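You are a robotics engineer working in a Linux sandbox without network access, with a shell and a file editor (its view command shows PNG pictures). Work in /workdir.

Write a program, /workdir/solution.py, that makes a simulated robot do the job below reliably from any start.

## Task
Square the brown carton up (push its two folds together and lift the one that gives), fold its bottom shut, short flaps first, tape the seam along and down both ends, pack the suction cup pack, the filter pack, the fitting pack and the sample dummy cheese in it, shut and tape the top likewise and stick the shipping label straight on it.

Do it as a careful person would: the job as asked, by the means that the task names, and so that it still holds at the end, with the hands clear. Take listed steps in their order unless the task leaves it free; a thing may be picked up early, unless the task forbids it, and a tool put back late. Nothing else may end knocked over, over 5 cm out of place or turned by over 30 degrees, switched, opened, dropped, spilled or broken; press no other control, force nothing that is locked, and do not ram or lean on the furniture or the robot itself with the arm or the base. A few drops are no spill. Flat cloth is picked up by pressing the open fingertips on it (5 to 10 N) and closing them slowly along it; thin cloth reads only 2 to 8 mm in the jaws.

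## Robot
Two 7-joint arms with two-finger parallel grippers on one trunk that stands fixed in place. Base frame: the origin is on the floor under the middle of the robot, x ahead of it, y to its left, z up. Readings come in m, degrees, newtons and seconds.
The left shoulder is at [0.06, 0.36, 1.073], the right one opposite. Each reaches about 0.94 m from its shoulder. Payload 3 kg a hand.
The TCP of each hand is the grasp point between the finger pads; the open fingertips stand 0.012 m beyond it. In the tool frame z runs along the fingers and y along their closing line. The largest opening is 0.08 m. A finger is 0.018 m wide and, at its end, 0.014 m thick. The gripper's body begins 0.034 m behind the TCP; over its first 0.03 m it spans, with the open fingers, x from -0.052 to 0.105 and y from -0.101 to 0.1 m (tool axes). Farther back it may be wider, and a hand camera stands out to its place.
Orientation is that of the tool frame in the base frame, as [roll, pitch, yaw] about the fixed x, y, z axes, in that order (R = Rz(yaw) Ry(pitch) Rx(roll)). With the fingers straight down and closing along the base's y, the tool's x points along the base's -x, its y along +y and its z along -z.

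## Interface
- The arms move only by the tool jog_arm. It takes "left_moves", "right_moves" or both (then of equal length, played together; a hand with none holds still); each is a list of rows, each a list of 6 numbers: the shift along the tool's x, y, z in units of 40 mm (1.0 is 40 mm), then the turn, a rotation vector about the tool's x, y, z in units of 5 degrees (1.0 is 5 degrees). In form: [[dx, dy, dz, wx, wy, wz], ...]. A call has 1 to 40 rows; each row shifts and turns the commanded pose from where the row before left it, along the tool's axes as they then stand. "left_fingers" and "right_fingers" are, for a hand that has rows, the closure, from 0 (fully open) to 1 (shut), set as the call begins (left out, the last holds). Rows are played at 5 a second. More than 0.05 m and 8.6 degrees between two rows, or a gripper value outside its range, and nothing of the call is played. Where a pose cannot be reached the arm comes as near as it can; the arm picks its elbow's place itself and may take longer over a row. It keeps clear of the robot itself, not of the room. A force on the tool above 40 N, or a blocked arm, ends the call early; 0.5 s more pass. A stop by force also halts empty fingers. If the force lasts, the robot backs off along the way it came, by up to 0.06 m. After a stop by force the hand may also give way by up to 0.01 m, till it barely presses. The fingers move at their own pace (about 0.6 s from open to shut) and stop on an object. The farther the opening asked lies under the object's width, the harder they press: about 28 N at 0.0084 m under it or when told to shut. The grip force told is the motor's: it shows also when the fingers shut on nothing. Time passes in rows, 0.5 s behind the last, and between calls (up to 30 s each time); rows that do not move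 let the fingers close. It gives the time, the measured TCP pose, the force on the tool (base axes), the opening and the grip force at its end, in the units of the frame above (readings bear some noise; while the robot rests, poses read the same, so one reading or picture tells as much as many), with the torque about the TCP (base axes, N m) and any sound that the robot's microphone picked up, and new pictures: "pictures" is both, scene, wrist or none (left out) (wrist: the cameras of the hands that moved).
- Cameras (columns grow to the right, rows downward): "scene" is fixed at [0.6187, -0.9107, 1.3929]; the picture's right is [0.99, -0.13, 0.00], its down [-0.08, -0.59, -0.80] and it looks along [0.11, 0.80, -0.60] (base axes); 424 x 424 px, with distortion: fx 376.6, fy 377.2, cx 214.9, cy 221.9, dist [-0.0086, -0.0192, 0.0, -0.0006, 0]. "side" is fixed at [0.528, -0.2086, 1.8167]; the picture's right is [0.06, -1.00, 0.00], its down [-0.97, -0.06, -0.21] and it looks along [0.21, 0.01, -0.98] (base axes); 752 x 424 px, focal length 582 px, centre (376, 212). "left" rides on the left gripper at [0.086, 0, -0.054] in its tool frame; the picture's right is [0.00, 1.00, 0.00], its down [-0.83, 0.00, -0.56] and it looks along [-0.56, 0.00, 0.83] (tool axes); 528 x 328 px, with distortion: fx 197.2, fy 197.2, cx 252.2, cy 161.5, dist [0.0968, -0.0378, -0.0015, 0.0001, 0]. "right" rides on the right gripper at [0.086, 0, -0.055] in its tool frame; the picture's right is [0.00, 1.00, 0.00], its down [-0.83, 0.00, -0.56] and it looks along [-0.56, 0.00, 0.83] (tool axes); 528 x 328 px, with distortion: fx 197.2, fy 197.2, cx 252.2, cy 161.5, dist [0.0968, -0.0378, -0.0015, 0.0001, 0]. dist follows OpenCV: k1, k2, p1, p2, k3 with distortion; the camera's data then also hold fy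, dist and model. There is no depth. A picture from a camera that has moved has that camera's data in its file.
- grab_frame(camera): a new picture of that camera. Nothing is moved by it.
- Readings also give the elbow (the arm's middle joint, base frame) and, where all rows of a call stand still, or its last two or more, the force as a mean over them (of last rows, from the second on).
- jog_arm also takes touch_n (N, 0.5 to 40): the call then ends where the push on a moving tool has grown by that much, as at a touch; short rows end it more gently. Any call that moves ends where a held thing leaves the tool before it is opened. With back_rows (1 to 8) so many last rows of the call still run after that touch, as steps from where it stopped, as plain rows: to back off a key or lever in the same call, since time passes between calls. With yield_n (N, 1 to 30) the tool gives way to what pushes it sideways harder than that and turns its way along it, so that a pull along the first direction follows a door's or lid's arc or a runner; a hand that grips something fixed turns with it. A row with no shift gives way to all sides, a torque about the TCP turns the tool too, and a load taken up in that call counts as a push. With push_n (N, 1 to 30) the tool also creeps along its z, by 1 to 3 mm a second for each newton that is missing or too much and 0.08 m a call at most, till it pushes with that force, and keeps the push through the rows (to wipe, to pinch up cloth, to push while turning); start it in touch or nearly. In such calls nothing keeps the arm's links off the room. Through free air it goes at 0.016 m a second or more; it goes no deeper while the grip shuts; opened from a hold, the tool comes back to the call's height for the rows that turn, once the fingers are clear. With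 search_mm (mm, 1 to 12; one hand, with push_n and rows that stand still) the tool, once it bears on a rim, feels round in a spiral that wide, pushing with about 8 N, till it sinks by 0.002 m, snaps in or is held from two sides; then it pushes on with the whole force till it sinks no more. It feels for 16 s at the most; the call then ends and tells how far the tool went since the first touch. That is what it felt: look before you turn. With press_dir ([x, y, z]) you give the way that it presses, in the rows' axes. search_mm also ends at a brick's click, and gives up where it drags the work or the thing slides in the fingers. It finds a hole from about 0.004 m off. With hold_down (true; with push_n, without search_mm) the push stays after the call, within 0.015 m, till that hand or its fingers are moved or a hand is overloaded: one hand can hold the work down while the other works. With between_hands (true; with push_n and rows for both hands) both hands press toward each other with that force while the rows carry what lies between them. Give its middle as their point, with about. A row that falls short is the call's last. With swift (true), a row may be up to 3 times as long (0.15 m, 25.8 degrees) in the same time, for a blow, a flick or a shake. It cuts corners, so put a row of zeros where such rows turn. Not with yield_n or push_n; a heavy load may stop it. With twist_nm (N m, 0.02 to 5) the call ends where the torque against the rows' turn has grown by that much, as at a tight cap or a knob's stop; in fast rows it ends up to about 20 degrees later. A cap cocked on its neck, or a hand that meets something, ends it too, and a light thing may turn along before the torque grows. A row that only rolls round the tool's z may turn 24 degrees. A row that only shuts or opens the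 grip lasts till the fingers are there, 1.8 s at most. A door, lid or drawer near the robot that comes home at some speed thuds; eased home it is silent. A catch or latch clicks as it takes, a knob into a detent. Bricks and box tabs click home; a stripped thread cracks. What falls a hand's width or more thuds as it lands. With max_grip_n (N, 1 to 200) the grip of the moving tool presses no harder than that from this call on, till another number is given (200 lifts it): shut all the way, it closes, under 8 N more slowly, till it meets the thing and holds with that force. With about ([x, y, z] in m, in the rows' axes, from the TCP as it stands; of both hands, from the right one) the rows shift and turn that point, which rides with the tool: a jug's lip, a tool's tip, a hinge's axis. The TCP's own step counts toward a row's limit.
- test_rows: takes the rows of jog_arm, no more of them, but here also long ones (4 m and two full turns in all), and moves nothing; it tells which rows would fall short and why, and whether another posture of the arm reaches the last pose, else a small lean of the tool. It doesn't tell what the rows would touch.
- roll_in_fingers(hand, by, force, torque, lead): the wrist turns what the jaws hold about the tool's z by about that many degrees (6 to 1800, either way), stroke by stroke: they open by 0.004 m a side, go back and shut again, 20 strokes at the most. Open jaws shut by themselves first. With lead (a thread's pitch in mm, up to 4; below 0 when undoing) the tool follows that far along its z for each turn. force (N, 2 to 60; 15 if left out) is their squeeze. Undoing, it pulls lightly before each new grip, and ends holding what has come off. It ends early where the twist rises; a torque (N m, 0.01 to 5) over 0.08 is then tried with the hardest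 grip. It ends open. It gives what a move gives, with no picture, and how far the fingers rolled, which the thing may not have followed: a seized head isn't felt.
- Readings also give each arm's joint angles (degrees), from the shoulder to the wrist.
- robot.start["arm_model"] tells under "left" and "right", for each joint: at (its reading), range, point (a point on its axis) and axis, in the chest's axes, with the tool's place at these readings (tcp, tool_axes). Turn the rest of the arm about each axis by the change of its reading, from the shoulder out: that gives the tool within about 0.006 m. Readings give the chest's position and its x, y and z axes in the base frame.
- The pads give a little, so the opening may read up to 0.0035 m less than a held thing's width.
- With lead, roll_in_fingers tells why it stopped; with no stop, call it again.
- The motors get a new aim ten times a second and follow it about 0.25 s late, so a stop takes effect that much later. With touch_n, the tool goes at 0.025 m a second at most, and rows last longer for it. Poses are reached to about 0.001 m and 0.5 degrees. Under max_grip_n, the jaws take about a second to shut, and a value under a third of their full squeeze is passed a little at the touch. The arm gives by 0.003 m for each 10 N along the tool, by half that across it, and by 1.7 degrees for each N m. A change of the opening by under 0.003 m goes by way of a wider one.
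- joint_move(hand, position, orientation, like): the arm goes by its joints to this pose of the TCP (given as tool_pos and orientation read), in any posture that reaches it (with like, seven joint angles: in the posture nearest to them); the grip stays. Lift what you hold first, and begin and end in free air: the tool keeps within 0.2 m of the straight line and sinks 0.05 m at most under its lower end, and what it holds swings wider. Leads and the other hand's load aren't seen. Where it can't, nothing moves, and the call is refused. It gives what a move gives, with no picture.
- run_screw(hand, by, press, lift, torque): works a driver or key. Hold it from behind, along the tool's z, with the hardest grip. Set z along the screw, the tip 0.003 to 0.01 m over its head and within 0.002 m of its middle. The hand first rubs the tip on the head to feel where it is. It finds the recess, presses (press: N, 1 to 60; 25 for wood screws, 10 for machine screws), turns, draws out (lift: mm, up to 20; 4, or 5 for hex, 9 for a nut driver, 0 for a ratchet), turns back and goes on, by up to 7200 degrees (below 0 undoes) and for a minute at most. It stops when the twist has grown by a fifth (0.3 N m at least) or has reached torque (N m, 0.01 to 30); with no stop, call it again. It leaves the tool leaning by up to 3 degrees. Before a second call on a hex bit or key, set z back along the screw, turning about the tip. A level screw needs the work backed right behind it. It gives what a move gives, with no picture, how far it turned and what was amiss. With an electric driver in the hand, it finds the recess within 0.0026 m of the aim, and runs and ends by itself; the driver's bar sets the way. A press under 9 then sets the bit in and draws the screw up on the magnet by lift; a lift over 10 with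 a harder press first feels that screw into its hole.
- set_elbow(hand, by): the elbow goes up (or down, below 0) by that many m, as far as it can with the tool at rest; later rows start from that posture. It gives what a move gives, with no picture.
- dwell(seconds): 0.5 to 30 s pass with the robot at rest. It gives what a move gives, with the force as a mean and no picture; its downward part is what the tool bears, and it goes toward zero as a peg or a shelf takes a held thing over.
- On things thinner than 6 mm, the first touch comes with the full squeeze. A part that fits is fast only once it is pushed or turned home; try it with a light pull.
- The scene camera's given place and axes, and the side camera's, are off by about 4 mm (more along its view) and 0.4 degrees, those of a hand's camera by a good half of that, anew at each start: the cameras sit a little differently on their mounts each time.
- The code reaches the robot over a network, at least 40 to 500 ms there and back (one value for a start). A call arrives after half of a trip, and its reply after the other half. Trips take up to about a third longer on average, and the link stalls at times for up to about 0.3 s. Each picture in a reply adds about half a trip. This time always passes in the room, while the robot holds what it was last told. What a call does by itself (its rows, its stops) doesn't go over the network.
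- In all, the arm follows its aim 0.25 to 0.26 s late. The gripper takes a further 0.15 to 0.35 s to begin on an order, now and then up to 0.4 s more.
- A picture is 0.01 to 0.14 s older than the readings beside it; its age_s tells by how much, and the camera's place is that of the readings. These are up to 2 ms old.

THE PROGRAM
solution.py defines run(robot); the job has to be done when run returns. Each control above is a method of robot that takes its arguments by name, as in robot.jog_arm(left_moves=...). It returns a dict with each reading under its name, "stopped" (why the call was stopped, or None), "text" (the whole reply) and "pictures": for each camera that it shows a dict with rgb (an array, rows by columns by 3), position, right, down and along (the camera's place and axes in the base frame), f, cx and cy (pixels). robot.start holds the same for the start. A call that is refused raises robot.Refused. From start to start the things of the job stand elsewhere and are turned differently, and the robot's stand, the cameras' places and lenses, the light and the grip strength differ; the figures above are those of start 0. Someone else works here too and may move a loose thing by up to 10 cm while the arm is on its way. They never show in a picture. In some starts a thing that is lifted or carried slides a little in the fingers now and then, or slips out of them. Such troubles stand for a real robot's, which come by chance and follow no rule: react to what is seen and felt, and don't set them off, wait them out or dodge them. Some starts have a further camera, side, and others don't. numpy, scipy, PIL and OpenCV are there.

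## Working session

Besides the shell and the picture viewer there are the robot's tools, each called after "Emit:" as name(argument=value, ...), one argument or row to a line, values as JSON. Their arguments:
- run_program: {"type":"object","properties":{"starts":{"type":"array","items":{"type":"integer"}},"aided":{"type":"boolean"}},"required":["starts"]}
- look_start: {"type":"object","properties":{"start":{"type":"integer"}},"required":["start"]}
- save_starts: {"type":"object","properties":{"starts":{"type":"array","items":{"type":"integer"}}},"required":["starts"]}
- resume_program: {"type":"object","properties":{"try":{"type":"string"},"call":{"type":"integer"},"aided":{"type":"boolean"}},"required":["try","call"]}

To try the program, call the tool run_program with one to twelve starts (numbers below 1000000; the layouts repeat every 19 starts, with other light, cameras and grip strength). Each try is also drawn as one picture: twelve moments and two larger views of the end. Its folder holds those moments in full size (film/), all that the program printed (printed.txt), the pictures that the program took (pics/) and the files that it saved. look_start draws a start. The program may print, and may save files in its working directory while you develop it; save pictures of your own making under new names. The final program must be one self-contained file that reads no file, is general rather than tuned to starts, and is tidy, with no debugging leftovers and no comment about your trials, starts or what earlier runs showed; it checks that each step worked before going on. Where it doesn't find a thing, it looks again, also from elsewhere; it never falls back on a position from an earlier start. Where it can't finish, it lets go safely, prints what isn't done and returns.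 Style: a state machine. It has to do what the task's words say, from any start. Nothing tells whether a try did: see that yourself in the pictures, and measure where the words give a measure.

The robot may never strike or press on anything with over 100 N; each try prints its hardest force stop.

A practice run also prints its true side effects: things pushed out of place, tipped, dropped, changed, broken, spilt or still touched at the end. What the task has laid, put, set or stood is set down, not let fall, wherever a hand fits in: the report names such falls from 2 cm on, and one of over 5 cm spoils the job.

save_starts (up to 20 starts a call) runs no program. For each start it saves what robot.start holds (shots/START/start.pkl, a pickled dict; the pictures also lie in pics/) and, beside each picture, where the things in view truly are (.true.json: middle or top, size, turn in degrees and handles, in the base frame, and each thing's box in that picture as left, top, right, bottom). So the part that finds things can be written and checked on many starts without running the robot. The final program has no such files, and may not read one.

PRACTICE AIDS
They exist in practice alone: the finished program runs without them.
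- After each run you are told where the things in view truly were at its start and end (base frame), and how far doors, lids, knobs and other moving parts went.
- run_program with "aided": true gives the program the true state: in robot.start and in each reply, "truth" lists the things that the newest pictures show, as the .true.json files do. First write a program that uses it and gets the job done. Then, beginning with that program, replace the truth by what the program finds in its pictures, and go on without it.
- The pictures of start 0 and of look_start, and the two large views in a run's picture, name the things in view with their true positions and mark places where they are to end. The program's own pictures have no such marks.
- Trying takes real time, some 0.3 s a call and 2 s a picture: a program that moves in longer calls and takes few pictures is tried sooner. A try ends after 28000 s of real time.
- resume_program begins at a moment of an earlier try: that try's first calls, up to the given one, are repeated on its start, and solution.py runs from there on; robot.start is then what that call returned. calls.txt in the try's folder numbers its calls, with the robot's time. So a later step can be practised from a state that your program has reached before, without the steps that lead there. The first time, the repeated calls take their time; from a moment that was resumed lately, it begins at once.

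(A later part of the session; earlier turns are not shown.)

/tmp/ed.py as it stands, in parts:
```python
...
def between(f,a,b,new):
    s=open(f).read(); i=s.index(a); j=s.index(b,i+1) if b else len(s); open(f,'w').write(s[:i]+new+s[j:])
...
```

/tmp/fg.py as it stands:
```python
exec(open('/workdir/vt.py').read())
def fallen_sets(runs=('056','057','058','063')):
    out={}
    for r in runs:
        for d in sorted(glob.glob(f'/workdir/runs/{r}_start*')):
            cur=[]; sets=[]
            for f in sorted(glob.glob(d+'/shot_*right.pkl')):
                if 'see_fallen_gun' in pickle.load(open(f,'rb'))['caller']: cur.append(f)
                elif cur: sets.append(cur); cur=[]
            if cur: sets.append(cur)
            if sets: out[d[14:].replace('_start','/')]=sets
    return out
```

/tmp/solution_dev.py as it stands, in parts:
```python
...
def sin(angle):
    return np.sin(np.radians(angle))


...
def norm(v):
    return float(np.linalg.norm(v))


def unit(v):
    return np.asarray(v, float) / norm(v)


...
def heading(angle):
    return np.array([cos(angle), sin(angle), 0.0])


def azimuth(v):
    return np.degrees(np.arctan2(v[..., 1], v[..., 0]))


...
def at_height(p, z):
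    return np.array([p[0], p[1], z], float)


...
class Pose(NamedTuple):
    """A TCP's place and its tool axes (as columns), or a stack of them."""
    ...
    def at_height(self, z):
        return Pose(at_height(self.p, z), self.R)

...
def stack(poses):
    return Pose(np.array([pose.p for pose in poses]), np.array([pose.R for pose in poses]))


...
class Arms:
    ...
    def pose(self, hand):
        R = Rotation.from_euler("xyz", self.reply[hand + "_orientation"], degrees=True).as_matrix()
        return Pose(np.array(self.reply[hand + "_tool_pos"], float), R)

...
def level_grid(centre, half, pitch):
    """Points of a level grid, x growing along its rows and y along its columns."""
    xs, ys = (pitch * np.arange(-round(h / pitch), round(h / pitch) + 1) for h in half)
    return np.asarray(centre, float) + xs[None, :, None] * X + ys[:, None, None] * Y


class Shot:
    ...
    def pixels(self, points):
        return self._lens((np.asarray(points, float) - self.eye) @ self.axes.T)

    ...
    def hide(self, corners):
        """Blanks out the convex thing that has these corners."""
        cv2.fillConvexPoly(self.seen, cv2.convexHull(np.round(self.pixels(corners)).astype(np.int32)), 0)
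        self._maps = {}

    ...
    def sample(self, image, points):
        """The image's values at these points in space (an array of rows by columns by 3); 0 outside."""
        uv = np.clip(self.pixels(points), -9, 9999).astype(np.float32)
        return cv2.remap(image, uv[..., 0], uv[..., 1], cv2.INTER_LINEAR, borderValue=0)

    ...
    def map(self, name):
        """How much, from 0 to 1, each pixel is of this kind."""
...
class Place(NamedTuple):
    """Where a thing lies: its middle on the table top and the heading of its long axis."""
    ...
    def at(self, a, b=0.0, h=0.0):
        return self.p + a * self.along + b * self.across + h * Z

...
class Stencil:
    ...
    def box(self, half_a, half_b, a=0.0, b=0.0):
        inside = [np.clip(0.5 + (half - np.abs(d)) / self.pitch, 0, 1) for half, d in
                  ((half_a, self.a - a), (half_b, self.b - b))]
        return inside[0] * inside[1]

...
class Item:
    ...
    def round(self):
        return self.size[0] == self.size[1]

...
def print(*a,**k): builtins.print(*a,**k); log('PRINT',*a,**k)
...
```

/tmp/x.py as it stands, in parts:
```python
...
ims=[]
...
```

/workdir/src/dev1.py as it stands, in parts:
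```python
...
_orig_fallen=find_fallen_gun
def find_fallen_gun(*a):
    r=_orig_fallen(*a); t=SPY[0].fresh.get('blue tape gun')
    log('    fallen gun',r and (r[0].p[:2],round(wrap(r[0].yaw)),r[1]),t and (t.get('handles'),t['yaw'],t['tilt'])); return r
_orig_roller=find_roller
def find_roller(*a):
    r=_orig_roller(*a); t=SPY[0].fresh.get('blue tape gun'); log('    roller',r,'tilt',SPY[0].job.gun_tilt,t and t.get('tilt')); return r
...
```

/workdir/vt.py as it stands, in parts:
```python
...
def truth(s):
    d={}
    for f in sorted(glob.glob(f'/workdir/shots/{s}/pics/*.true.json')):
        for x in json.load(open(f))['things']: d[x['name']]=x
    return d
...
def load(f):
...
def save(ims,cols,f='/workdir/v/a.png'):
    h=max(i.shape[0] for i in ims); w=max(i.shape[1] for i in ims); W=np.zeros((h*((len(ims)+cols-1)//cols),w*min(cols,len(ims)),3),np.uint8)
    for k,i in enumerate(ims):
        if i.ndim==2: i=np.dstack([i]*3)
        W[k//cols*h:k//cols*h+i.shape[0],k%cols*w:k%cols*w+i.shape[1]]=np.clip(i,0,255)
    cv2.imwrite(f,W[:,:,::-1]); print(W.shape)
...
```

View /workdir/v/a.png

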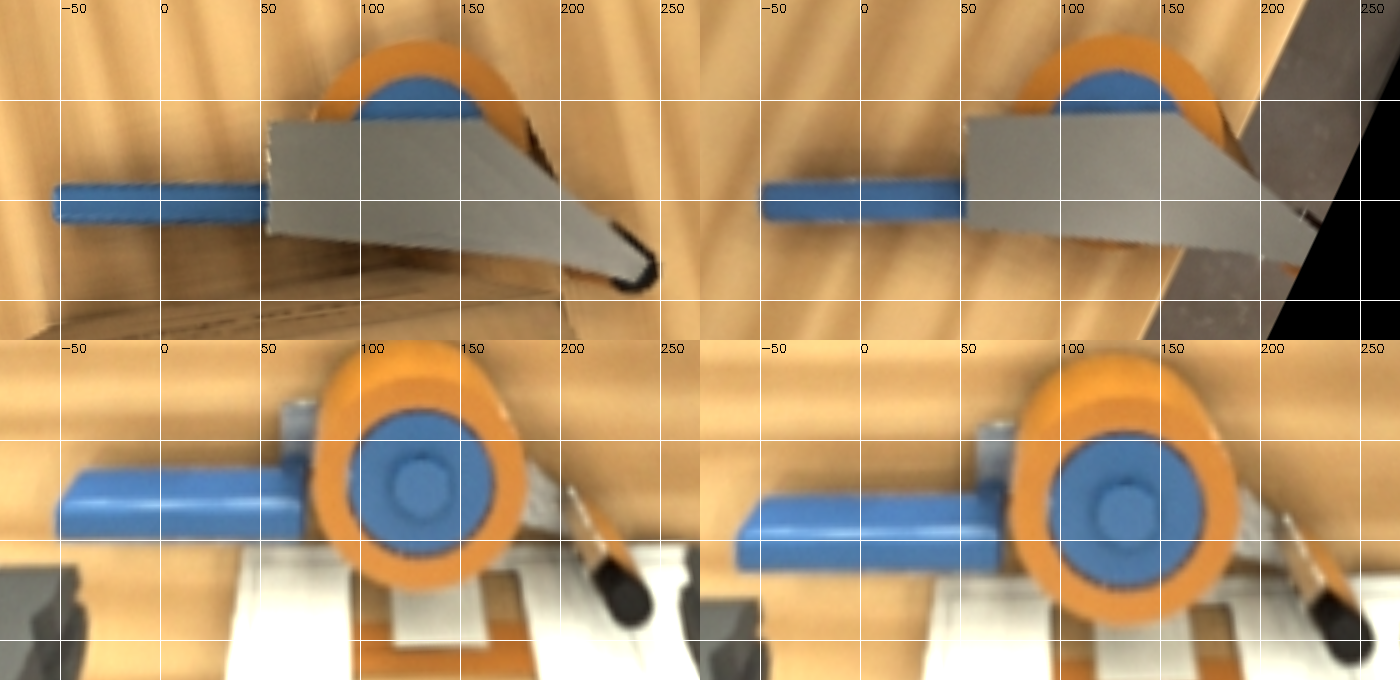

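```bash
cd /workdir && cat > /tmp/gm.py <<'E'
class GunModel:
    """Coloured spots on the tape gun. Its axes start in the roll's middle: toward the head, the roll and the hub."""

    KINDS = ("orange", "blue", "plain")
    HANDLE, ROLLER = np.array([-0.128, -0.027, 0.0]), np.array([0.107, -0.06, 0.0])

    def __init__(self):
        rim = [0.054 * heading(k) + c * Z for k in range(0, 360, 20) for c in (-0.018, 0.018)]
        handle = [self.HANDLE + (a, 0, c) for a in np.linspace(-0.052, 0.052, 8) for c in (-0.01, 0.01)]
        roller = [self.ROLLER + (-0.6 * b, b, c) for b in (0, 0.022) for c in (-0.016, 0, 0.016)]
        plate = [(a, b, -0.029) for a in (-0.06, -0.02, 0.02) for b in (-0.034, 0.003)] + [(0.08, -0.047, -0.029)]
        spots = [(p, unit(at_height(p, 0)), "orange") for p in rim] + [(p, -Z, "plain") for p in plate]
        spots += [(p, 0 * Z, "blue") for p in handle] + [(p, 0 * Z, "orange") for p in roller]
        for (radius, kind), k, side in product(((0.046, "orange"), (0.028, "blue")), range(0, 360, 30), (1, -1)):
            if side > 0 or radius * sin(k) > 0.02:
                spots.append((radius * heading(k) + 0.025 * side * Z, side * Z, kind))
        self.points, self.normals = (np.array([spot[i] for spot in spots], float) for i in (0, 1))
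        self.kinds = np.array([[spot[2] == kind for kind in self.KINDS] for spot in spots], np.float32)
        hull = [0.055 * heading(k) + c * Z for k in range(0, 360, 30) for c in (-0.025, 0.025)]
        hull += [self.HANDLE + (-0.06, b, c) for b in (-0.011, 0.011) for c in (-0.015, 0.015)]
        hull += [self.ROLLER + 0.012 * heading(k) + c * Z for k in (-90, -30, 30) for c in (-0.029, 0.029)]
        self.hull = np.array(hull + [(-0.073, -0.043, -0.029), (-0.073, 0.013, -0.029)])

    def _scores(self, views, places, axes):
        points = places[:, None] + self.points @ np.swapaxes(axes, 1, 2)
        total = 0.0
        for shot, image in views:
            toward = np.einsum("nij,ni->nj", axes, shot.eye - places)
            facing = toward @ self.normals.T / np.linalg.norm(toward, axis=1, keepdims=True)
            weights = np.where(self.normals.any(axis=1), np.clip(3 * facing, 0, 1), 1.0)
            total = total + np.sum(weights * np.sum(shot.sample(image, points) * self.kinds, axis=2), axis=1)
        return total

    def find(self, shots, centre, half):
        """The gun's pose, however it rests on the table within half (x, y) of centre; or None."""
        random, views = np.random.default_rng(0), []
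        for shot in shots:
            image = np.dstack([shot.map(kind) - 0.4 * shot.seen for kind in self.KINDS])
            views.append((shot, (image + cv2.GaussianBlur(image, (0, 0), 4)) / 2))
        places = centre + random.uniform(-1, 1, (6000, 3)) * (*half, 0)
        turns = Rotation.from_quat(random.normal(size=(6000, 4)))
        for spread in np.geomspace(1, 0.03, 24):
            axes = turns.as_matrix()
            places[:, 2] = centre[2] - (axes[:, 2] @ self.hull.T).min(axis=1)
            scores = self._scores(views, places, axes)
            best = np.argsort(-scores)[:100]
            parents = np.r_[best, random.choice(best, 1400)]
            pace = spread * (np.arange(1500) >= 100)[:, None] * random.uniform(size=(1500, 1))
            places = places[parents] + 0.04 * pace * random.normal(size=(1500, 3))
            turns = Rotation.from_rotvec(1.5 * pace * random.normal(size=(1500, 3))) * turns[parents]
        self.score = scores[best[0]]
        return Pose(places[0], turns[0].as_matrix())
E
cat /tmp/fg.py /tmp/gm.py - > /tmp/x.py <<'E'
import time
F=pickle.load(open('/tmp/fsets.pkl','rb')); M=GunModel(); ims=[]; res={}
def corners(box): return [box.at(*k) for k in product((-0.112, 0.112), (-0.082, 0.082), (0.006, .74 - box.p[2]))]
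for k,sets in F.items():
    S=[load(f) for f in sets[0][:5]]; box=Place(*S[0].extra['box'])
    for s in S: s.hide(corners(box))
    t0=time.time(); P=M.find(S,np.array([.78,-.35,.74]),(.26,.42)); dt=time.time()-t0
    t=[s.truth['blue tape gun'] for s in S if 'blue tape gun' in s.truth]; h=P.p+P.R@M.HANDLE; res[k]=(tuple(P),tuple(box))
    print(k,len(S),'%.1fs score %.0f'%(dt,M.score),'roll',P.p,'handle',h,'yaw %.0f tilt %.0f'%(azimuth(P.R[:,0]),np.degrees(np.arccos(P.R[2,2]))), t and ('| err',h-t[0]['handles'][0],t[0]['yaw'],t[0]['tilt']))
    s=max(S,key=lambda s:s.sample(s.seen,(P.p+M.points@P.R.T)[None]).sum()-50*norm(s.eye-P.p)); im=np.ascontiguousarray(s.colour.clip(0,255).astype(np.uint8))
    for uv,kd in zip(s.pixels(P.p+M.points@P.R.T),M.kinds.argmax(1)): cv2.circle(im,tuple(int(x) for x in uv),1,[(255,0,0),(0,255,255),(255,255,255)][kd],-1)
    c=np.clip(s.pixels(P.p).astype(int),(130,100),(398,228)); im=np.ascontiguousarray(im[c[1]-100:c[1]+100,c[0]-130:c[0]+130][::-1,::-1]); cv2.putText(im,k,(4,16),0,.5,(0,0,0),1); ims.append(im)
pickle.dump(res,open('/tmp/fres.pkl','wb')); save(ims,6)
E
rm -f v/a.png; python3 - < /tmp/x.py
```

```text
056/100 5 6.7s score 4 roll [0.553 0.089 0.876] handle [0.637 0.132 0.966] yaw -162 tilt 69 []
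056/101 3 3.8s score 19 roll [ 0.745 -0.286  0.869] handle [ 0.851 -0.299  0.794] yaw 177 tilt 101 ('| err', array([ 0.062,  0.048, -0.114]), -68.0, 90)
056/102 2 2.2s score 15 roll [ 0.733 -0.328  0.818] handle [ 0.856 -0.354  0.782] yaw 177 tilt 128 ('| err', array([-0.009,  0.   ,  0.01 ]), 180.0, 90)
056/91 3 3.2s score 8 roll [ 0.834 -0.238  0.813] handle [ 0.807 -0.115  0.78 ] yaw -87 tilt 49 ('| err', array([-0.15 ,  0.049,  0.008]), -134.0, 90)
056/93 3 3.4s score 13 roll [ 0.606 -0.085  0.865] handle [0.601 0.024 0.792] yaw -85 tilt 97 ('| err', array([-0.325,  0.29 ,  0.031]), -107.0, 176)
056/94 2 1.9s score 8 roll [ 0.614 -0.315  0.918] handle [ 0.67  -0.338  0.801] yaw -176 tilt 114 ('| err', array([0.011, 0.004, 0.04 ]), 11.0, 176)
056/96 3 3.3s score 3 roll [ 0.534 -0.293  0.917] handle [ 0.478 -0.27   0.801] yaw -49 tilt 63 ('| err', array([-0.42 ,  0.024,  0.04 ]), -114.0, 176)
056/97 2 2.3s score 3 roll [ 1.053 -0.293  0.853] handle [ 1.142 -0.385  0.883] yaw 141 tilt 120 ('| err', array([0.162, 0.076, 0.122]), -157.0, 176)
056/98 2 2.4s score 5 roll [ 0.756 -0.314  0.831] handle [ 0.626 -0.3    0.823] yaw -3 tilt 107 []
056/99 5 5.3s score 18 roll [0.593 0.053 0.914] handle [0.618 0.1   0.795] yaw -118 tilt 90 []
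057/100 2 2.4s score 3 roll [ 0.497 -0.133  0.809] handle [ 0.615 -0.085  0.778] yaw -164 tilt 57 ('| err', array([-0.18 ,  0.316,  0.017]), -149.0, 176)
057/102 2 2.4s score 14 roll [ 0.752 -0.261  0.876] handle [ 0.847 -0.301  0.796] yaw 164 tilt 106 []
057/91 3 3.2s score 34 roll [ 0.709 -0.29   0.816] handle [ 0.584 -0.307  0.78 ] yaw -3 tilt 37 ('| err', array([0.002, 0.   , 0.008]), -10.0, 90)
057/93 3 3.0s score 32 roll [ 0.711 -0.284  0.818] handle [ 0.59  -0.315  0.779] yaw 3 tilt 30 ('| err', array([0.   , 0.   , 0.007]), -5.0, 90)
057/94 3 3.3s score 7 roll [ 0.601 -0.113  0.855] handle [ 0.586 -0.003  0.785] yaw -68 tilt 147 ('| err', array([-0.314,  0.331,  0.024]), -139.0, 176)
057/95 2 2.2s score 3 roll [ 0.998 -0.3    0.84 ] handle [ 1.036 -0.243  0.951] yaw -102 tilt 121 ('| err', array([0.339, 0.305, 0.19 ]), 154.0, 176)
057/96 2 1.9s score 23 roll [ 0.93  -0.061  0.77 ] handle [1.023 0.031 0.777] yaw -147 tilt 5 []
057/97 4 4.2s score 26 roll [ 0.79  -0.143  0.838] handle [ 0.891 -0.077  0.787] yaw -138 tilt 124 []
057/98 2 2.4s score 7 roll [ 0.894 -0.467  0.928] handle [ 0.879 -0.498  0.802] yaw 96 tilt 105 ('| err', array([-0.024,  0.14 ,  0.033]), 88.0, 0)
057/99 3 3.2s score 8 roll [0.579 0.028 0.888] handle [0.617 0.101 0.787] yaw -116 tilt 94 ('| err', array([-0.24 ,  0.453,  0.026]), -137.0, 176)
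058/103 2 2.1s score 6 roll [ 0.61  -0.055  0.893] handle [0.589 0.021 0.788] yaw -74 tilt 91 []
058/114 5 5.2s score 11 roll [ 0.799 -0.227  0.8  ] handle [ 0.7   -0.268  0.876] yaw 16 tilt 67 []
063/119 3 3.1s score 24 roll [ 0.777 -0.304  0.812] handle [ 0.902 -0.286  0.778] yaw -160 tilt 151 []
(800, 1560, 3)
```

View /workdir/v/a.png

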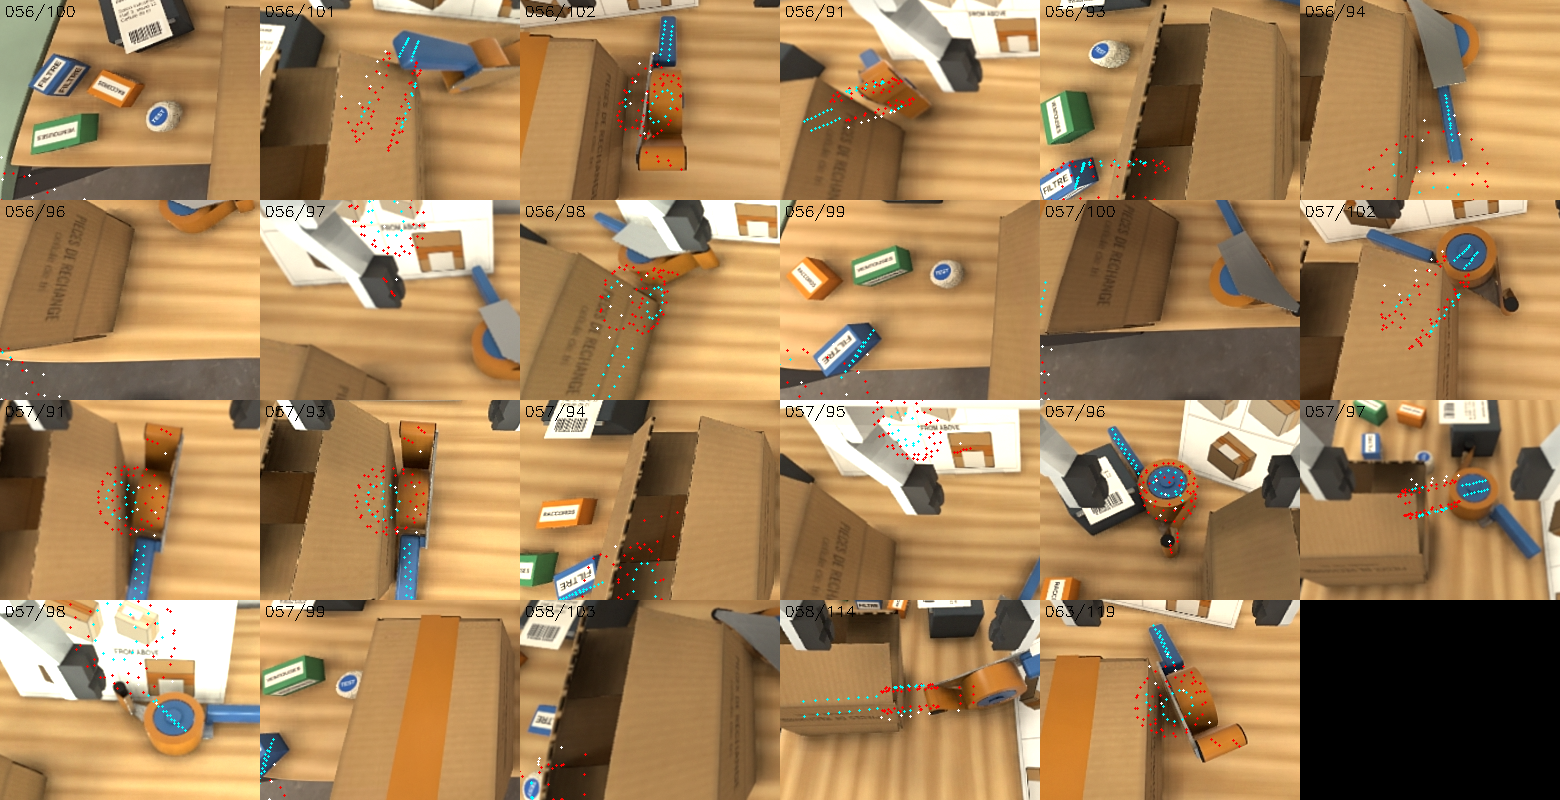

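```bash
cd /workdir && python3 - <<'E'
s=open('/tmp/gm.py').read()
a=s.index('    def find(')
s=s[:a]+'''    def find(self, shots, centre, half):
        """The gun's pose, flat or on edge on the table within half (x, y) of centre; or None."""
        random, views, grid = np.random.default_rng(0), [], level_grid(centre + 0.045 * Z, half, 0.01)
        for shot in shots:
            image = np.dstack([shot.map(kind) for kind in self.KINDS])
            views.append((shot, 0.6 * image + 0.4 * cv2.GaussianBlur(image, (0, 0), 5)))
        gaudy = cv2.blur(sum(shot.sample(image, grid) @ (1, 0.5, 0) for shot, image in views), (7, 7)).ravel()
        places = grid.reshape(-1, 3)[random.choice(np.argsort(-gaudy)[:120], 8000)]
        angles = random.uniform(0, 360, (8000, 3))
        angles[:, 1] = random.choice([0, 90, 90, 90, 180], 8000)
        for spread in np.geomspace(1, 0.08, 16):
            axes = Rotation.from_euler("ZXZ", angles, degrees=True).as_matrix()
            places[:, 2] = centre[2] - (axes[:, 2] @ self.hull.T).min(axis=1)
            scores = self._scores(views, places, axes)
            best = np.argsort(-scores)[:150]
            parents = np.r_[best, random.choice(best, 1350)]
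            steps = spread * random.normal(size=(1500, 6)) * random.uniform(size=(1500, 1))
            steps[:150] = 0
            places, angles = places[parents] + 0.025 * steps[:, :3], angles[parents] + (30, 8, 30) * steps[:, 3:]
        self.score = scores[best[0]]
        return Pose(places[0], axes[best[0]])
'''
open('/tmp/gm.py','w').write(s)
x=open('/tmp/x.py').read(); open('/tmp/gtest.py','w').write(x[x.index('import time'):])
E
rm -f v/a.png; cat /tmp/fg.py /tmp/gm.py /tmp/gtest.py | python3 - | cut -c1-170
```

```text
056/100 5 4.4s score 46 roll [ 1.082 -0.336  0.768] handle [ 1.155 -0.227  0.762] yaw -112 tilt 177 []
056/101 3 2.6s score 74 roll [ 0.819 -0.367  0.889] handle [ 0.855 -0.293  0.788] yaw -113 tilt 96 ('| err', array([ 0.066,  0.054, -0.12 ]), -68.0, 90)
056/102 2 1.7s score 57 roll [ 0.73  -0.356  0.795] handle [ 0.859 -0.356  0.774] yaw 180 tilt 89 ('| err', array([-0.006, -0.002,  0.002]), 180.0, 90)
056/91 3 2.6s score 64 roll [ 0.867 -0.256  0.798] handle [ 0.958 -0.165  0.774] yaw -134 tilt 96 ('| err', array([ 0.001, -0.001,  0.002]), -134.0, 90)
056/93 3 2.7s score 88 roll [ 0.863 -0.385  0.768] handle [ 0.923 -0.268  0.768] yaw -105 tilt 179 ('| err', array([-0.003, -0.002,  0.007]), -107.0, 176)
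056/94 2 1.8s score 61 roll [ 0.791 -0.339  0.768] handle [ 0.66  -0.341  0.769] yaw 13 tilt 179 ('| err', array([0.001, 0.001, 0.008]), 11.0, 176)
056/96 3 2.5s score 87 roll [ 0.827 -0.404  0.767] handle [ 0.9   -0.296  0.763] yaw -112 tilt 178 ('| err', array([ 0.002, -0.002,  0.002]), -114.0, 176)
056/97 2 2.8s score 62 roll [ 0.85  -0.49   0.769] handle [ 0.978 -0.462  0.766] yaw -156 tilt 178 ('| err', array([-0.002, -0.001,  0.005]), -157.0, 176)
056/98 2 2.8s score 42 roll [ 0.884 -0.278  0.771] handle [ 0.965 -0.175  0.769] yaw -116 tilt 177 []
056/99 5 5.1s score 145 roll [ 1.042 -0.277  0.767] handle [ 1.088 -0.155  0.762] yaw -99 tilt 178 []
057/100 2 2.0s score 58 roll [ 0.671 -0.446  0.777] handle [ 0.793 -0.4    0.762] yaw -147 tilt 166 ('| err', array([-0.002,  0.001,  0.001]), -149.0, 176)
057/102 2 1.6s score 55 roll [ 0.857 -0.303  0.769] handle [ 0.882 -0.175  0.769] yaw -113 tilt 0 []
057/91 3 2.4s score 76 roll [ 0.712 -0.331  0.796] handle [ 0.585 -0.311  0.773] yaw -8 tilt 93 ('| err', array([ 0.003, -0.004,  0.001]), -10.0, 90)
057/93 3 2.2s score 68 roll [ 0.722 -0.29   0.783] handle [ 0.594 -0.314  0.769] yaw -1 tilt 19 ('| err', array([ 0.004,  0.001, -0.003]), -5.0, 90)
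057/94 3 2.1s score 82 roll [ 0.787 -0.403  0.77 ] handle [ 0.901 -0.339  0.763] yaw -139 tilt 175 ('| err', array([ 0.001, -0.005,  0.002]), -139.0, 176)
057/95 2 1.4s score 53 roll [ 0.594 -0.469  0.789] handle [ 0.699 -0.547  0.781] yaw 155 tilt 163 ('| err', array([0.002, 0.001, 0.02 ]), 154.0, 176)
057/96 2 1.7s score 65 roll [ 0.93  -0.063  0.771] handle [1.021 0.03  0.774] yaw -146 tilt 2 []
057/97 4 3.4s score 105 roll [ 0.883 -0.083  0.773] handle [ 0.978 -0.174  0.767] yaw 124 tilt 3 []
057/98 2 1.8s score 75 roll [ 0.881 -0.507  0.769] handle [ 0.896 -0.637  0.772] yaw 85 tilt 4 ('| err', array([-0.007,  0.001,  0.003]), 88.0, 0)
057/99 3 2.4s score 83 roll [ 0.747 -0.422  0.77 ] handle [ 0.858 -0.352  0.762] yaw -136 tilt 175 ('| err', array([ 0.001, -0.   ,  0.001]), -137.0, 176)
058/103 2 1.5s score 55 roll [ 0.819 -0.325  0.77 ] handle [ 0.707 -0.392  0.766] yaw 43 tilt 175 []
058/114 5 4.2s score 103 roll [ 0.951 -0.204  0.794] handle [ 1.062 -0.177  0.857] yaw -166 tilt 91 []
063/119 3 2.5s score 74 roll [ 0.767 -0.338  0.81 ] handle [ 0.886 -0.294  0.777] yaw -159 tilt 95 []
(800, 1560, 3)
```

View /workdir/v/a.png

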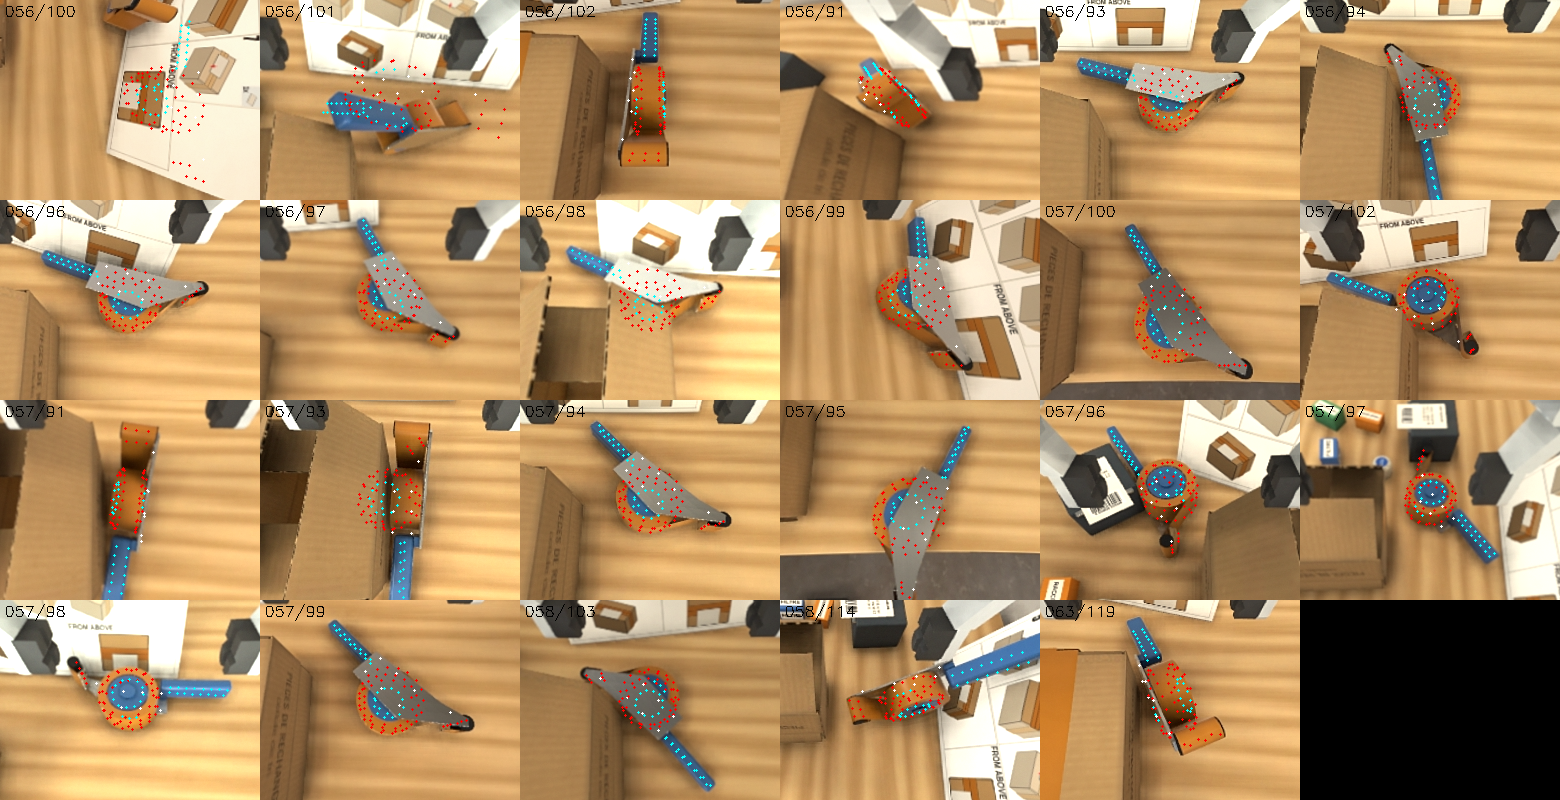

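```bash
cd /workdir && cat > /tmp/gm.py <<'E'
class GunModel:
    """Coloured spots on the tape gun. Its axes start in the roll's middle: toward the head, the roll and the hub."""

    KINDS = ("orange", "blue", "plain")
    HANDLE, ROLLER = np.array([-0.128, -0.027, 0.0]), np.array([0.107, -0.06, 0.0])
    # The ways in which it can rest: the tilt of its hub's axis, and the range of its turn about that axis.
    RESTS = ((0, 0, 0), (177, 0, 0), *((90, k, k + 60) for k in range(0, 360, 60)))

    def __init__(self):
        rim = [0.054 * heading(k) + c * Z for k in range(0, 360, 20) for c in (-0.021, 0.021)]
        handle = [self.HANDLE + (a, 0, c) for a in np.linspace(-0.052, 0.052, 8) for c in (-0.01, 0.01)]
        nose = [self.ROLLER + (-0.6 * b, b, c) for b in (0, 0.022) for c in (-0.02, 0, 0.02)]
        plate = [(a, b, -0.029) for a in (-0.06, -0.02, 0.02) for b in (-0.034, 0.003)] + [(0.08, -0.047, -0.029)]
        spots = [(p, unit(at_height(p, 0)), "orange") for p in rim] + [(p, -Z, "plain") for p in plate]
        spots += [(p, 0 * Z, "blue") for p in handle] + [(p, 0 * Z, "orange") for p in nose]
        for (radius, kind), k, side in product(((0.046, "orange"), (0.028, "blue")), range(0, 360, 30), (1, -1)):
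            if side > 0 or radius * sin(k) > 0.02:
                spots.append((radius * heading(k) + 0.025 * side * Z, side * Z, kind))
        self.points, self.normals = (np.array([spot[i] for spot in spots], float) for i in (0, 1))
        self.kinds = np.array([[spot[2] == kind for kind in self.KINDS] for spot in spots], np.float32)
        hull = [0.055 * heading(k) + c * Z for k in range(0, 360, 30) for c in (-0.027, 0.027)]
        hull += [self.HANDLE + (-0.06, b, c) for b in (-0.011, 0.011) for c in (-0.015, 0.015)]
        self.hull = np.array(hull + [self.ROLLER + 0.012 * heading(k) for k in (-90, -30, 30)])

    def _scores(self, views, gun, strictness):
        """For each of these poses: how many spots show their colour, less a share of those that are in view."""
        points, total = gun.p[:, None] + self.points @ np.swapaxes(gun.R, 1, 2), 0.0
        for shot, image in views:
            toward = np.einsum("nij,ni->nj", gun.R, shot.eye - gun.p)
            facing = toward @ self.normals.T / np.linalg.norm(toward, axis=1, keepdims=True)
            weights = np.where(self.normals.any(axis=1), np.clip(3 * facing, 0, 1), 1.0)
            found = shot.sample(image, points)
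            total += np.sum(weights * (np.sum(found[..., :3] * self.kinds, axis=2) - strictness * found[..., 3]), axis=1)
        return total

    def _fit(self, views, spots, table, tilt, *turns):
        """Breeds poses of one way of resting, starting at these spots. Gives the best one's score and that pose."""
        random, count = np.random.default_rng(0), 2000
        places, angles = random.choice(spots, count), random.uniform((0, tilt, turns[0]), (360, tilt, turns[1]), (count, 3))
        for spread in np.geomspace(1, 0.08, 12):
            gun = Pose(places, Rotation.from_euler("ZXZ", angles, degrees=True).as_matrix())
            places[:, 2] = table - (gun.R[:, 2] @ self.hull.T).min(axis=1)
            scores = self._scores(views, gun, 0.4 * (spread < 0.3))
            best = np.argsort(-scores)[:40]
            steps = spread * random.normal(size=(400, 6)) * np.linspace(0, 1, 400)[:, None]
            parents = np.tile(best, 10)
            places, angles = places[parents] + 0.025 * steps[:, :3], angles[parents] + (25, 0, 25) * steps[:, 3:]
        return scores[best[0]], Pose(gun.p[best[0]], gun.R[best[0]])

    def find(self, shots, centre, half):
        """The gun's pose, flat or on edge on the table within half (x, y) of centre; or None."""
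        views, grid = [], level_grid(centre + 0.045 * Z, half, 0.01)
        for shot in shots:
            image = np.dstack([*map(shot.map, self.KINDS), shot.seen])
            views.append((shot, 0.7 * image + 0.3 * cv2.GaussianBlur(image, (0, 0), 5)))
        gaudy = cv2.blur(sum(shot.sample(image, grid) @ (1, 0.5, 0, 0) for shot, image in views), (7, 7))
        spots = grid.reshape(-1, 3)[np.argsort(-gaudy.ravel())[:150]]
        fits = [self._fit(views, spots, centre[2], *rest) for rest in self.RESTS]
        self.all = [round(f[0]) for f in fits]
        self.score, gun = max(fits, key=lambda fit: fit[0])
        return gun
E
sed -i "s/'%.1fs score %.0f'%(dt,M.score)/'%.1fs'%dt,M.all/" /tmp/gtest.py
rm -f v/a.png; cat /tmp/fg.py /tmp/gm.py /tmp/gtest.py | python3 - | sed 's/array//; s/handle \[[^]]*\]//' | cut -c1-170
```

```text
056/100 5 7.6s [-38, -36, -3, -3, -8, -16, -15, -3] roll [ 1.09  -0.215  0.856]  yaw 140 tilt 90 []
056/101 3 4.7s [-15, -9, 10, 9, 3, 2, 2, 10] roll [ 0.822 -0.374  0.883]  yaw -114 tilt 90 ('| err', ([ 0.068,  0.052, -0.123]), -68.0, 90)
056/102 2 2.9s [2, 10, 11, 24, 24, 24, 13, 10] roll [ 0.731 -0.356  0.794]  yaw -180 tilt 90 ('| err', ([-0.005, -0.002,  0.003]), 180.0, 90)
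056/91 3 4.6s [-11, 0, 0, 11, 11, 11, -14, 0] roll [ 0.869 -0.254  0.794]  yaw -134 tilt 90 ('| err', ([0.003, 0.002, 0.003]), -134.0, 90)
056/93 3 5.2s [7, 35, -8, 8, 8, 8, -11, -8] roll [ 0.863 -0.384  0.77 ]  yaw -107 tilt 177 ('| err', ([ 0.001, -0.004,  0.006]), -107.0, 176)
056/94 2 3.7s [-2, 24, -5, -3, -2, -2, -10, -5] roll [ 0.79 -0.34  0.77]  yaw 13 tilt 177 ('| err', ([ 0.   , -0.001,  0.008]), 11.0, 176)
056/96 3 5.2s [1, 35, -10, 3, 1, 0, -13, -10] roll [ 0.824 -0.403  0.77 ]  yaw -112 tilt 177 ('| err', ([-0.001, -0.   ,  0.008]), -114.0, 176)
056/97 2 3.5s [-7, 24, -9, 5, -7, -7, -6, -3] roll [ 0.851 -0.49   0.77 ]  yaw -155 tilt 177 ('| err', ([-0.002,  0.   ,  0.012]), -157.0, 176)
056/98 2 3.5s [0, 16, -6, 3, 3, 3, -5, -6] roll [ 0.886 -0.276  0.77 ]  yaw -117 tilt 177 []
056/99 5 7.0s [14, 63, -15, 11, 11, 11, -12, -15] roll [ 1.039 -0.277  0.77 ]  yaw -99 tilt 177 []
057/100 2 3.5s [-9, 20, -2, 3, -12, -9, -7, -5] roll [ 0.675 -0.445  0.77 ]  yaw -147 tilt 177 ('| err', ([0.002, 0.003, 0.003]), -149.0, 176)
057/102 2 3.3s [23, 4, 10, 10, 6, 0, 3, 1] roll [ 0.856 -0.299  0.767]  yaw -115 tilt 0 []
057/91 3 4.1s [21, 14, 19, 30, 30, 30, 18, 19] roll [ 0.715 -0.33   0.794]  yaw -9 tilt 90 ('| err', ([ 0.006, -0.003,  0.001]), -10.0, 90)
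057/93 3 4.0s [24, 1, 23, 25, 25, 25, -2, 22] roll [ 0.722 -0.324  0.794]  yaw -5 tilt 90 ('| err', ([0.003, 0.001, 0.   ]), -5.0, 90)
057/94 3 4.7s [-8, 31, -17, -1, -12, -12, -12, -17] roll [ 0.789 -0.402  0.77 ]  yaw -137 tilt 177 ('| err', ([ 0.001, -0.   ,  0.004]), -139.0, 176)
057/95 2 3.4s [-12, 22, 1, 1, -15, -19, -20, -8] roll [ 0.597 -0.467  0.77 ]  yaw 154 tilt 177 ('| err', ([0.003, 0.   , 0.006]), 154.0, 176)
057/96 2 3.4s [23, 2, 14, 14, 7, -3, -4, 14] roll [ 0.934 -0.059  0.767]  yaw -148 tilt 0 []
057/97 4 6.4s [40, 9, 14, 18, 15, 15, 4, 4] roll [ 0.883 -0.08   0.767]  yaw 123 tilt nan []
057/98 2 3.3s [29, 9, 10, 10, 15, 10, 10, 5] roll [ 0.882 -0.505  0.767]  yaw 88 tilt nan ('| err', ([ 0.003,  0.004, -0.002]), 88.0, 0)
057/99 3 4.5s [-10, 32, -19, -3, -16, -17, -23, -19] roll [ 0.747 -0.422  0.77 ]  yaw -136 tilt 177 ('| err', ([0.001, 0.   , 0.006]), -137.0, 176)
058/103 2 3.5s [-12, 20, -8, 1, -7, -8, -11, -8] roll [ 0.822 -0.326  0.77 ]  yaw 42 tilt 177 []
058/114 5 10.8s [-9, 12, 20, 27, 28, 28, 28, 20] roll [ 0.953 -0.196  0.794]  yaw -170 tilt 90 []
063/119 3 5.6s [1, -4, 6, 20, 21, 21, 3, 4] roll [ 0.781 -0.337  0.795]  yaw -158 tilt 90 []
(800, 1560, 3)<stdin>:82: RuntimeWarning: invalid value encountered in arccos
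```

```bash
cd /workdir && cat /tmp/fg.py /tmp/gm.py - > /tmp/x.py <<'E'
F=pickle.load(open('/tmp/fsets.pkl','rb')); M=GunModel(); ims=[]
def corners(box): return [box.at(*k) for k in product((-0.112, 0.112), (-0.082, 0.082), (0.006, .74 - box.p[2]))]
S=[load(f) for f in F['056/101'][0]]; box=Place(*S[0].extra['box'])
for s in S: s.hide(corners(box)); print(s.truth.get('blue tape gun'))
h=heading(-68); a=.645*h-.764*Z; b=-.764*h-.645*Z; P=Pose(np.array([.812,-.404,.795]),np.column_stack([a,b,np.cross(a,b)]))
views=[(s,np.dstack([*map(s.map, M.KINDS), s.seen])) for s in S]
print([M._scores([v],stack([P]),.4) for v in views])
for s in S:
    im=np.ascontiguousarray(s.colour.clip(0,255).astype(np.uint8))
    for uv,kd in zip(s.pixels(P.p+M.points@P.R.T),M.kinds.argmax(1)): cv2.circle(im,tuple(int(x) for x in uv),1,[(255,0,0),(0,255,255),(255,255,255)][kd],-1)
    ims.append(im[::-1,::-1])
for s,v in views: ims.append(255*v[::-1,::-1,[0,2,1]]*(1,.3,1))
save(ims,3)
E
rm -f v/a.png; python3 - < /tmp/x.py
```

```text
{'name': 'blue tape gun', 'centre': [0.807, -0.393, 0.827], 'size': [0.307, 0.125, 0.058], 'yaw': -68.0, 'tilt': 90, 'foot_top_z': [0.671, 0.983], 'handles': [[0.789, -0.347, 0.908]]}
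{'name': 'blue tape gun', 'centre': [0.807, -0.393, 0.827], 'size': [0.307, 0.125, 0.058], 'yaw': -68.0, 'tilt': 90, 'foot_top_z': [0.671, 0.983], 'handles': [[0.789, -0.347, 0.908]]}
{'name': 'blue tape gun', 'centre': [0.807, -0.393, 0.827], 'size': [0.307, 0.125, 0.058], 'yaw': -68.0, 'tilt': 90, 'foot_top_z': [0.671, 0.983], 'handles': [[0.789, -0.347, 0.908]]}
[array([1.989]), array([-2.087]), array([-1.473])]
(656, 1584, 3)
```

View /workdir/v/a.png

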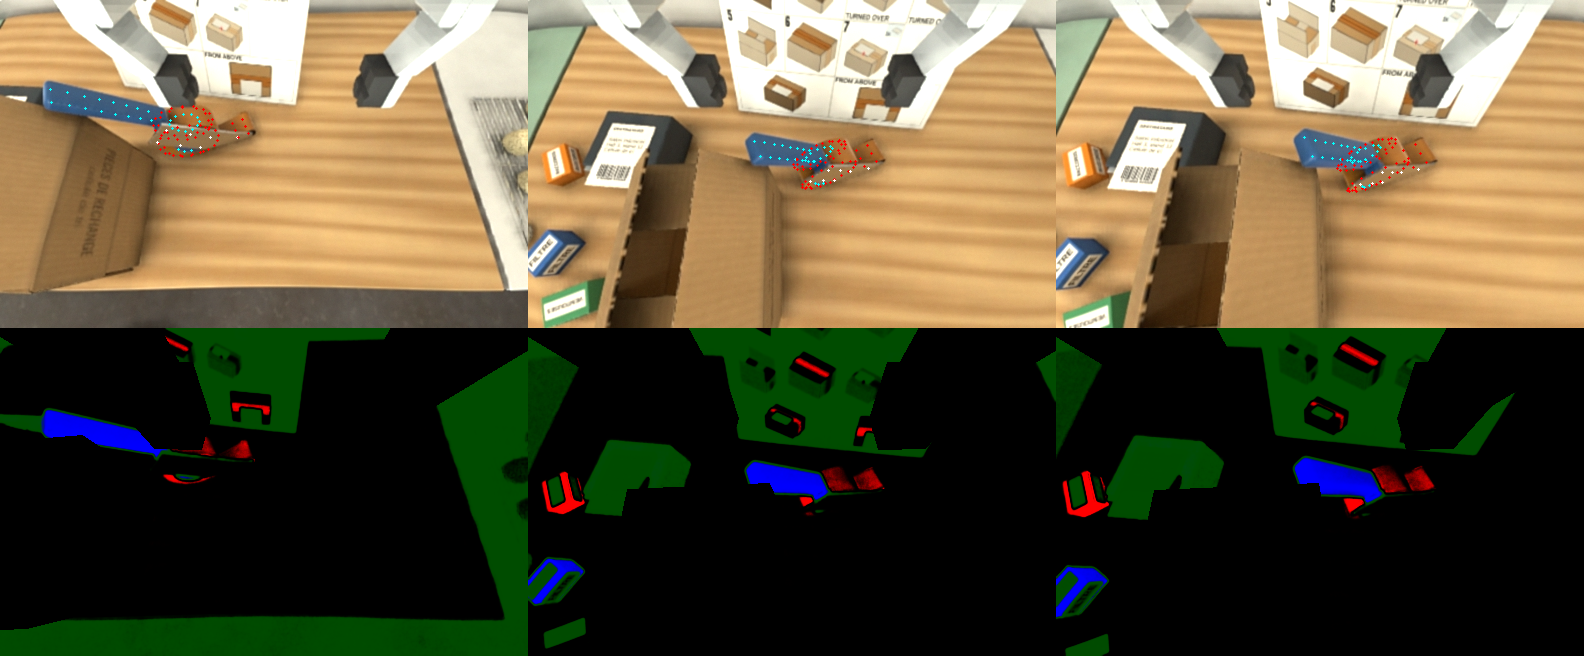

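```bash
cd /workdir && python3 - <<'E'
exec(open('/tmp/ed.py').read())
model='''class GunModel:
    """Coloured spots on the tape gun. Its axes start in the roll's middle: toward the head, the roll and the hub."""

    KINDS = ("orange", "blue", "plain")
    HANDLE, ROLLER = np.array([-0.128, -0.027, 0.0]), np.array([0.107, -0.06, 0.0])
    # The ways in which it can rest: the tilt of its hub's axis, and the range of its turn about that axis.
    RESTS = ((0, 0, 0), (177, 0, 0), *((90, k, k + 90) for k in range(0, 360, 90)))

    def __init__(self):
        rim = [0.054 * heading(k) + c * Z for k in range(0, 360, 20) for c in (-0.021, 0.021)]
        handle = [self.HANDLE + (a, 0, c) for a in np.linspace(-0.052, 0.052, 8) for c in (-0.01, 0.01)]
        nose = [self.ROLLER + (-0.6 * b, b, c) for b in (0, 0.022) for c in (-0.02, 0, 0.02)]
        plate = [(a, b, -0.029) for a in (-0.06, -0.02, 0.02) for b in (-0.034, 0.003)] + [(0.08, -0.047, -0.029)]
        spots = [(p, unit(at_height(p, 0)), "orange") for p in rim] + [(p, -Z, "plain") for p in plate]
        spots += [(p, 0 * Z, "blue") for p in handle] + [(p, 0 * Z, "orange") for p in nose]
        for (radius, kind), k, side in product(((0.046, "orange"), (0.028, "blue")), range(0, 360, 30), (1, -1)):
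            if side > 0 or radius * sin(k) > 0.02:
                spots.append((radius * heading(k) + 0.025 * side * Z, side * Z, kind))
        self.points, self.normals = (np.array([spot[i] for spot in spots], float) for i in (0, 1))
        self.kinds = np.array([[spot[2] == kind for kind in self.KINDS] for spot in spots], np.float32)
        hull = [0.055 * heading(k) + c * Z for k in range(0, 360, 30) for c in (-0.027, 0.027)]
        hull += [self.HANDLE + (-0.06, b, c) for b in (-0.011, 0.011) for c in (-0.015, 0.015)]
        self.hull = np.array(hull + [self.ROLLER + 0.012 * heading(k) for k in (-90, -30, 30)])

    def _scores(self, views, gun, strictness):
        """For each of these poses: how many spots show their colour, less a share of those that are in view."""
        points, total = gun.p[:, None] + self.points @ np.swapaxes(gun.R, 1, 2), 0.0
        for shot, image in views:
            toward = np.einsum("nij,ni->nj", gun.R, shot.eye - gun.p)
            facing = toward @ self.normals.T / np.linalg.norm(toward, axis=1, keepdims=True)
            weights = np.where(self.normals.any(axis=1), np.clip(3 * facing, 0, 1), 1.0)
            found = shot.sample(image, points)
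            matches = np.sum(found[..., :3] * self.kinds, axis=2)
            total += np.sum(weights * (matches - strictness * found[..., 3]), axis=1)
        return total

    def _fit(self, views, spots, table, tilt, first, last):
        """Breeds poses of one way of resting, starting at these spots. Gives the best one's score and that pose."""
        random = np.random.default_rng(0)
        places, angles = random.choice(spots, 2000), random.uniform((0, tilt, first), (360, tilt, last), (2000, 3))
        for spread in np.geomspace(1, 0.08, 12):
            gun = Pose(places, Rotation.from_euler("ZXZ", angles, degrees=True).as_matrix())
            height = -(gun.R[:, 2] @ self.hull.T).min(axis=1)
            places[:, 2] = table + height
            scores = self._scores(views, gun, 0.35 * (spread < 0.3)) - 300 * np.maximum(height - 0.06, 0)
            best = np.argsort(-scores)[:40]
            parents, steps = np.tile(best, 10), spread * random.normal(size=(400, 6)) * np.linspace(0, 1, 400)[:, None]
            places, angles = places[parents] + 0.025 * steps[:, :3], angles[parents] + (25, 0, 25) * steps[:, 3:]
        return scores[best[0]], Pose(gun.p[best[0]], gun.R[best[0]])

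    def find(self, shots, centre, half):
        """The pose of the gun, flat or on edge on the table within half (x, y) of centre; or None."""
        views, grid = [], level_grid(centre + 0.045 * Z, half, 0.01)
        for shot in shots:
            image = np.dstack([*map(shot.map, self.KINDS), shot.seen])
            views.append((shot, 0.7 * image + 0.3 * cv2.GaussianBlur(image, (0, 0), 5)))
        gaudy = cv2.blur(sum(shot.sample(image, grid) @ (1, 0.5, 0, 0) for shot, image in views), (7, 7))
        spots = grid.reshape(-1, 3)[np.argsort(-gaudy.ravel())[:150]]
        score, gun = max((self._fit(views, spots, centre[2], *rest) for rest in self.RESTS), key=lambda fit: fit[0])
        return gun if score > 5 else None


'''
between(F,'def find_fallen_gun','def find_roller',model)
E
cat /tmp/ed.py; grep -n "class GunModel" -B3 src/p3_find.py | head; grep -n "def find_roller" -B4 src/p3_find.py; sed -n 20,36p src/dev1.py
```

```text
def sub(f,a,b,n=1):
    s=open(f).read(); assert s.count(a)>=1,(f,a); assert n!=1 or s.count(a)==1,(f,a,s.count(a)); open(f,'w').write(s.replace(a,b))
def between(f,a,b,new):
    s=open(f).read(); i=s.index(a); j=s.index(b,i+1) if b else len(s); open(f,'w').write(s[:i]+new+s[j:])
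A,S,F,B,P,J,D=['/workdir/src/'+n+'.py' for n in 'p1_arms p2_shot p3_find p4_box p5_plan p6_job dev1'.split()]
243-    return Place(gun.at(-0.128, -0.027), gun.yaw, hub.score)
244-
245-
246:class GunModel:
304-        score, gun = max((self._fit(views, spots, centre[2], *rest) for rest in self.RESTS), key=lambda fit: fit[0])
305-        return gun if score > 5 else None
306-
307-
308:def find_roller(shot, expected, across):
        r=f(self,*a); t=TRUTH.get(self.name,{}); log('    tumbled',self.name,r and (r[0].p,round(r[0].yaw),round(r[0].score,2),r[1]),'| true',t.get('centre'),t.get('yaw'),t.get('tilt')); return r
    c.find_tumbled=g
_wrap_tumbled(Pack); _wrap_tumbled(Cheese)
_orig_gun=find_gun
def find_gun(shots,centre,half):
    r=_orig_gun(shots,centre,half); t=TRUTH.get('blue tape gun')
    log('    find gun',r and (r.p,round(r.yaw,1),round(r.score,2)),t and (t.get('handles'),t['yaw'])); return r
_orig_fallen=find_fallen_gun
def find_fallen_gun(*a):
    r=_orig_fallen(*a); t=SPY[0].fresh.get('blue tape gun')
    log('    fallen gun',r and (r[0].p[:2],round(wrap(r[0].yaw)),r[1]),t and (t.get('handles'),t['yaw'],t['tilt'])); return r
_orig_roller=find_roller
def find_roller(*a):
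    r=_orig_roller(*a); t=SPY[0].fresh.get('blue tape gun'); log('    roller',r,'tilt',SPY[0].job.gun_tilt,t and t.get('tilt')); return r
def true_box(T,rim):
    f,b=T['brown carton'],T['brown carton back wall']; F,B=np.array(f['centre']),np.array(b['centre'])
    yaw=wrap(f['yaw'],180); d=(B-F)*np.sign(B[1]-F[1]); c=(F+B)/2
```

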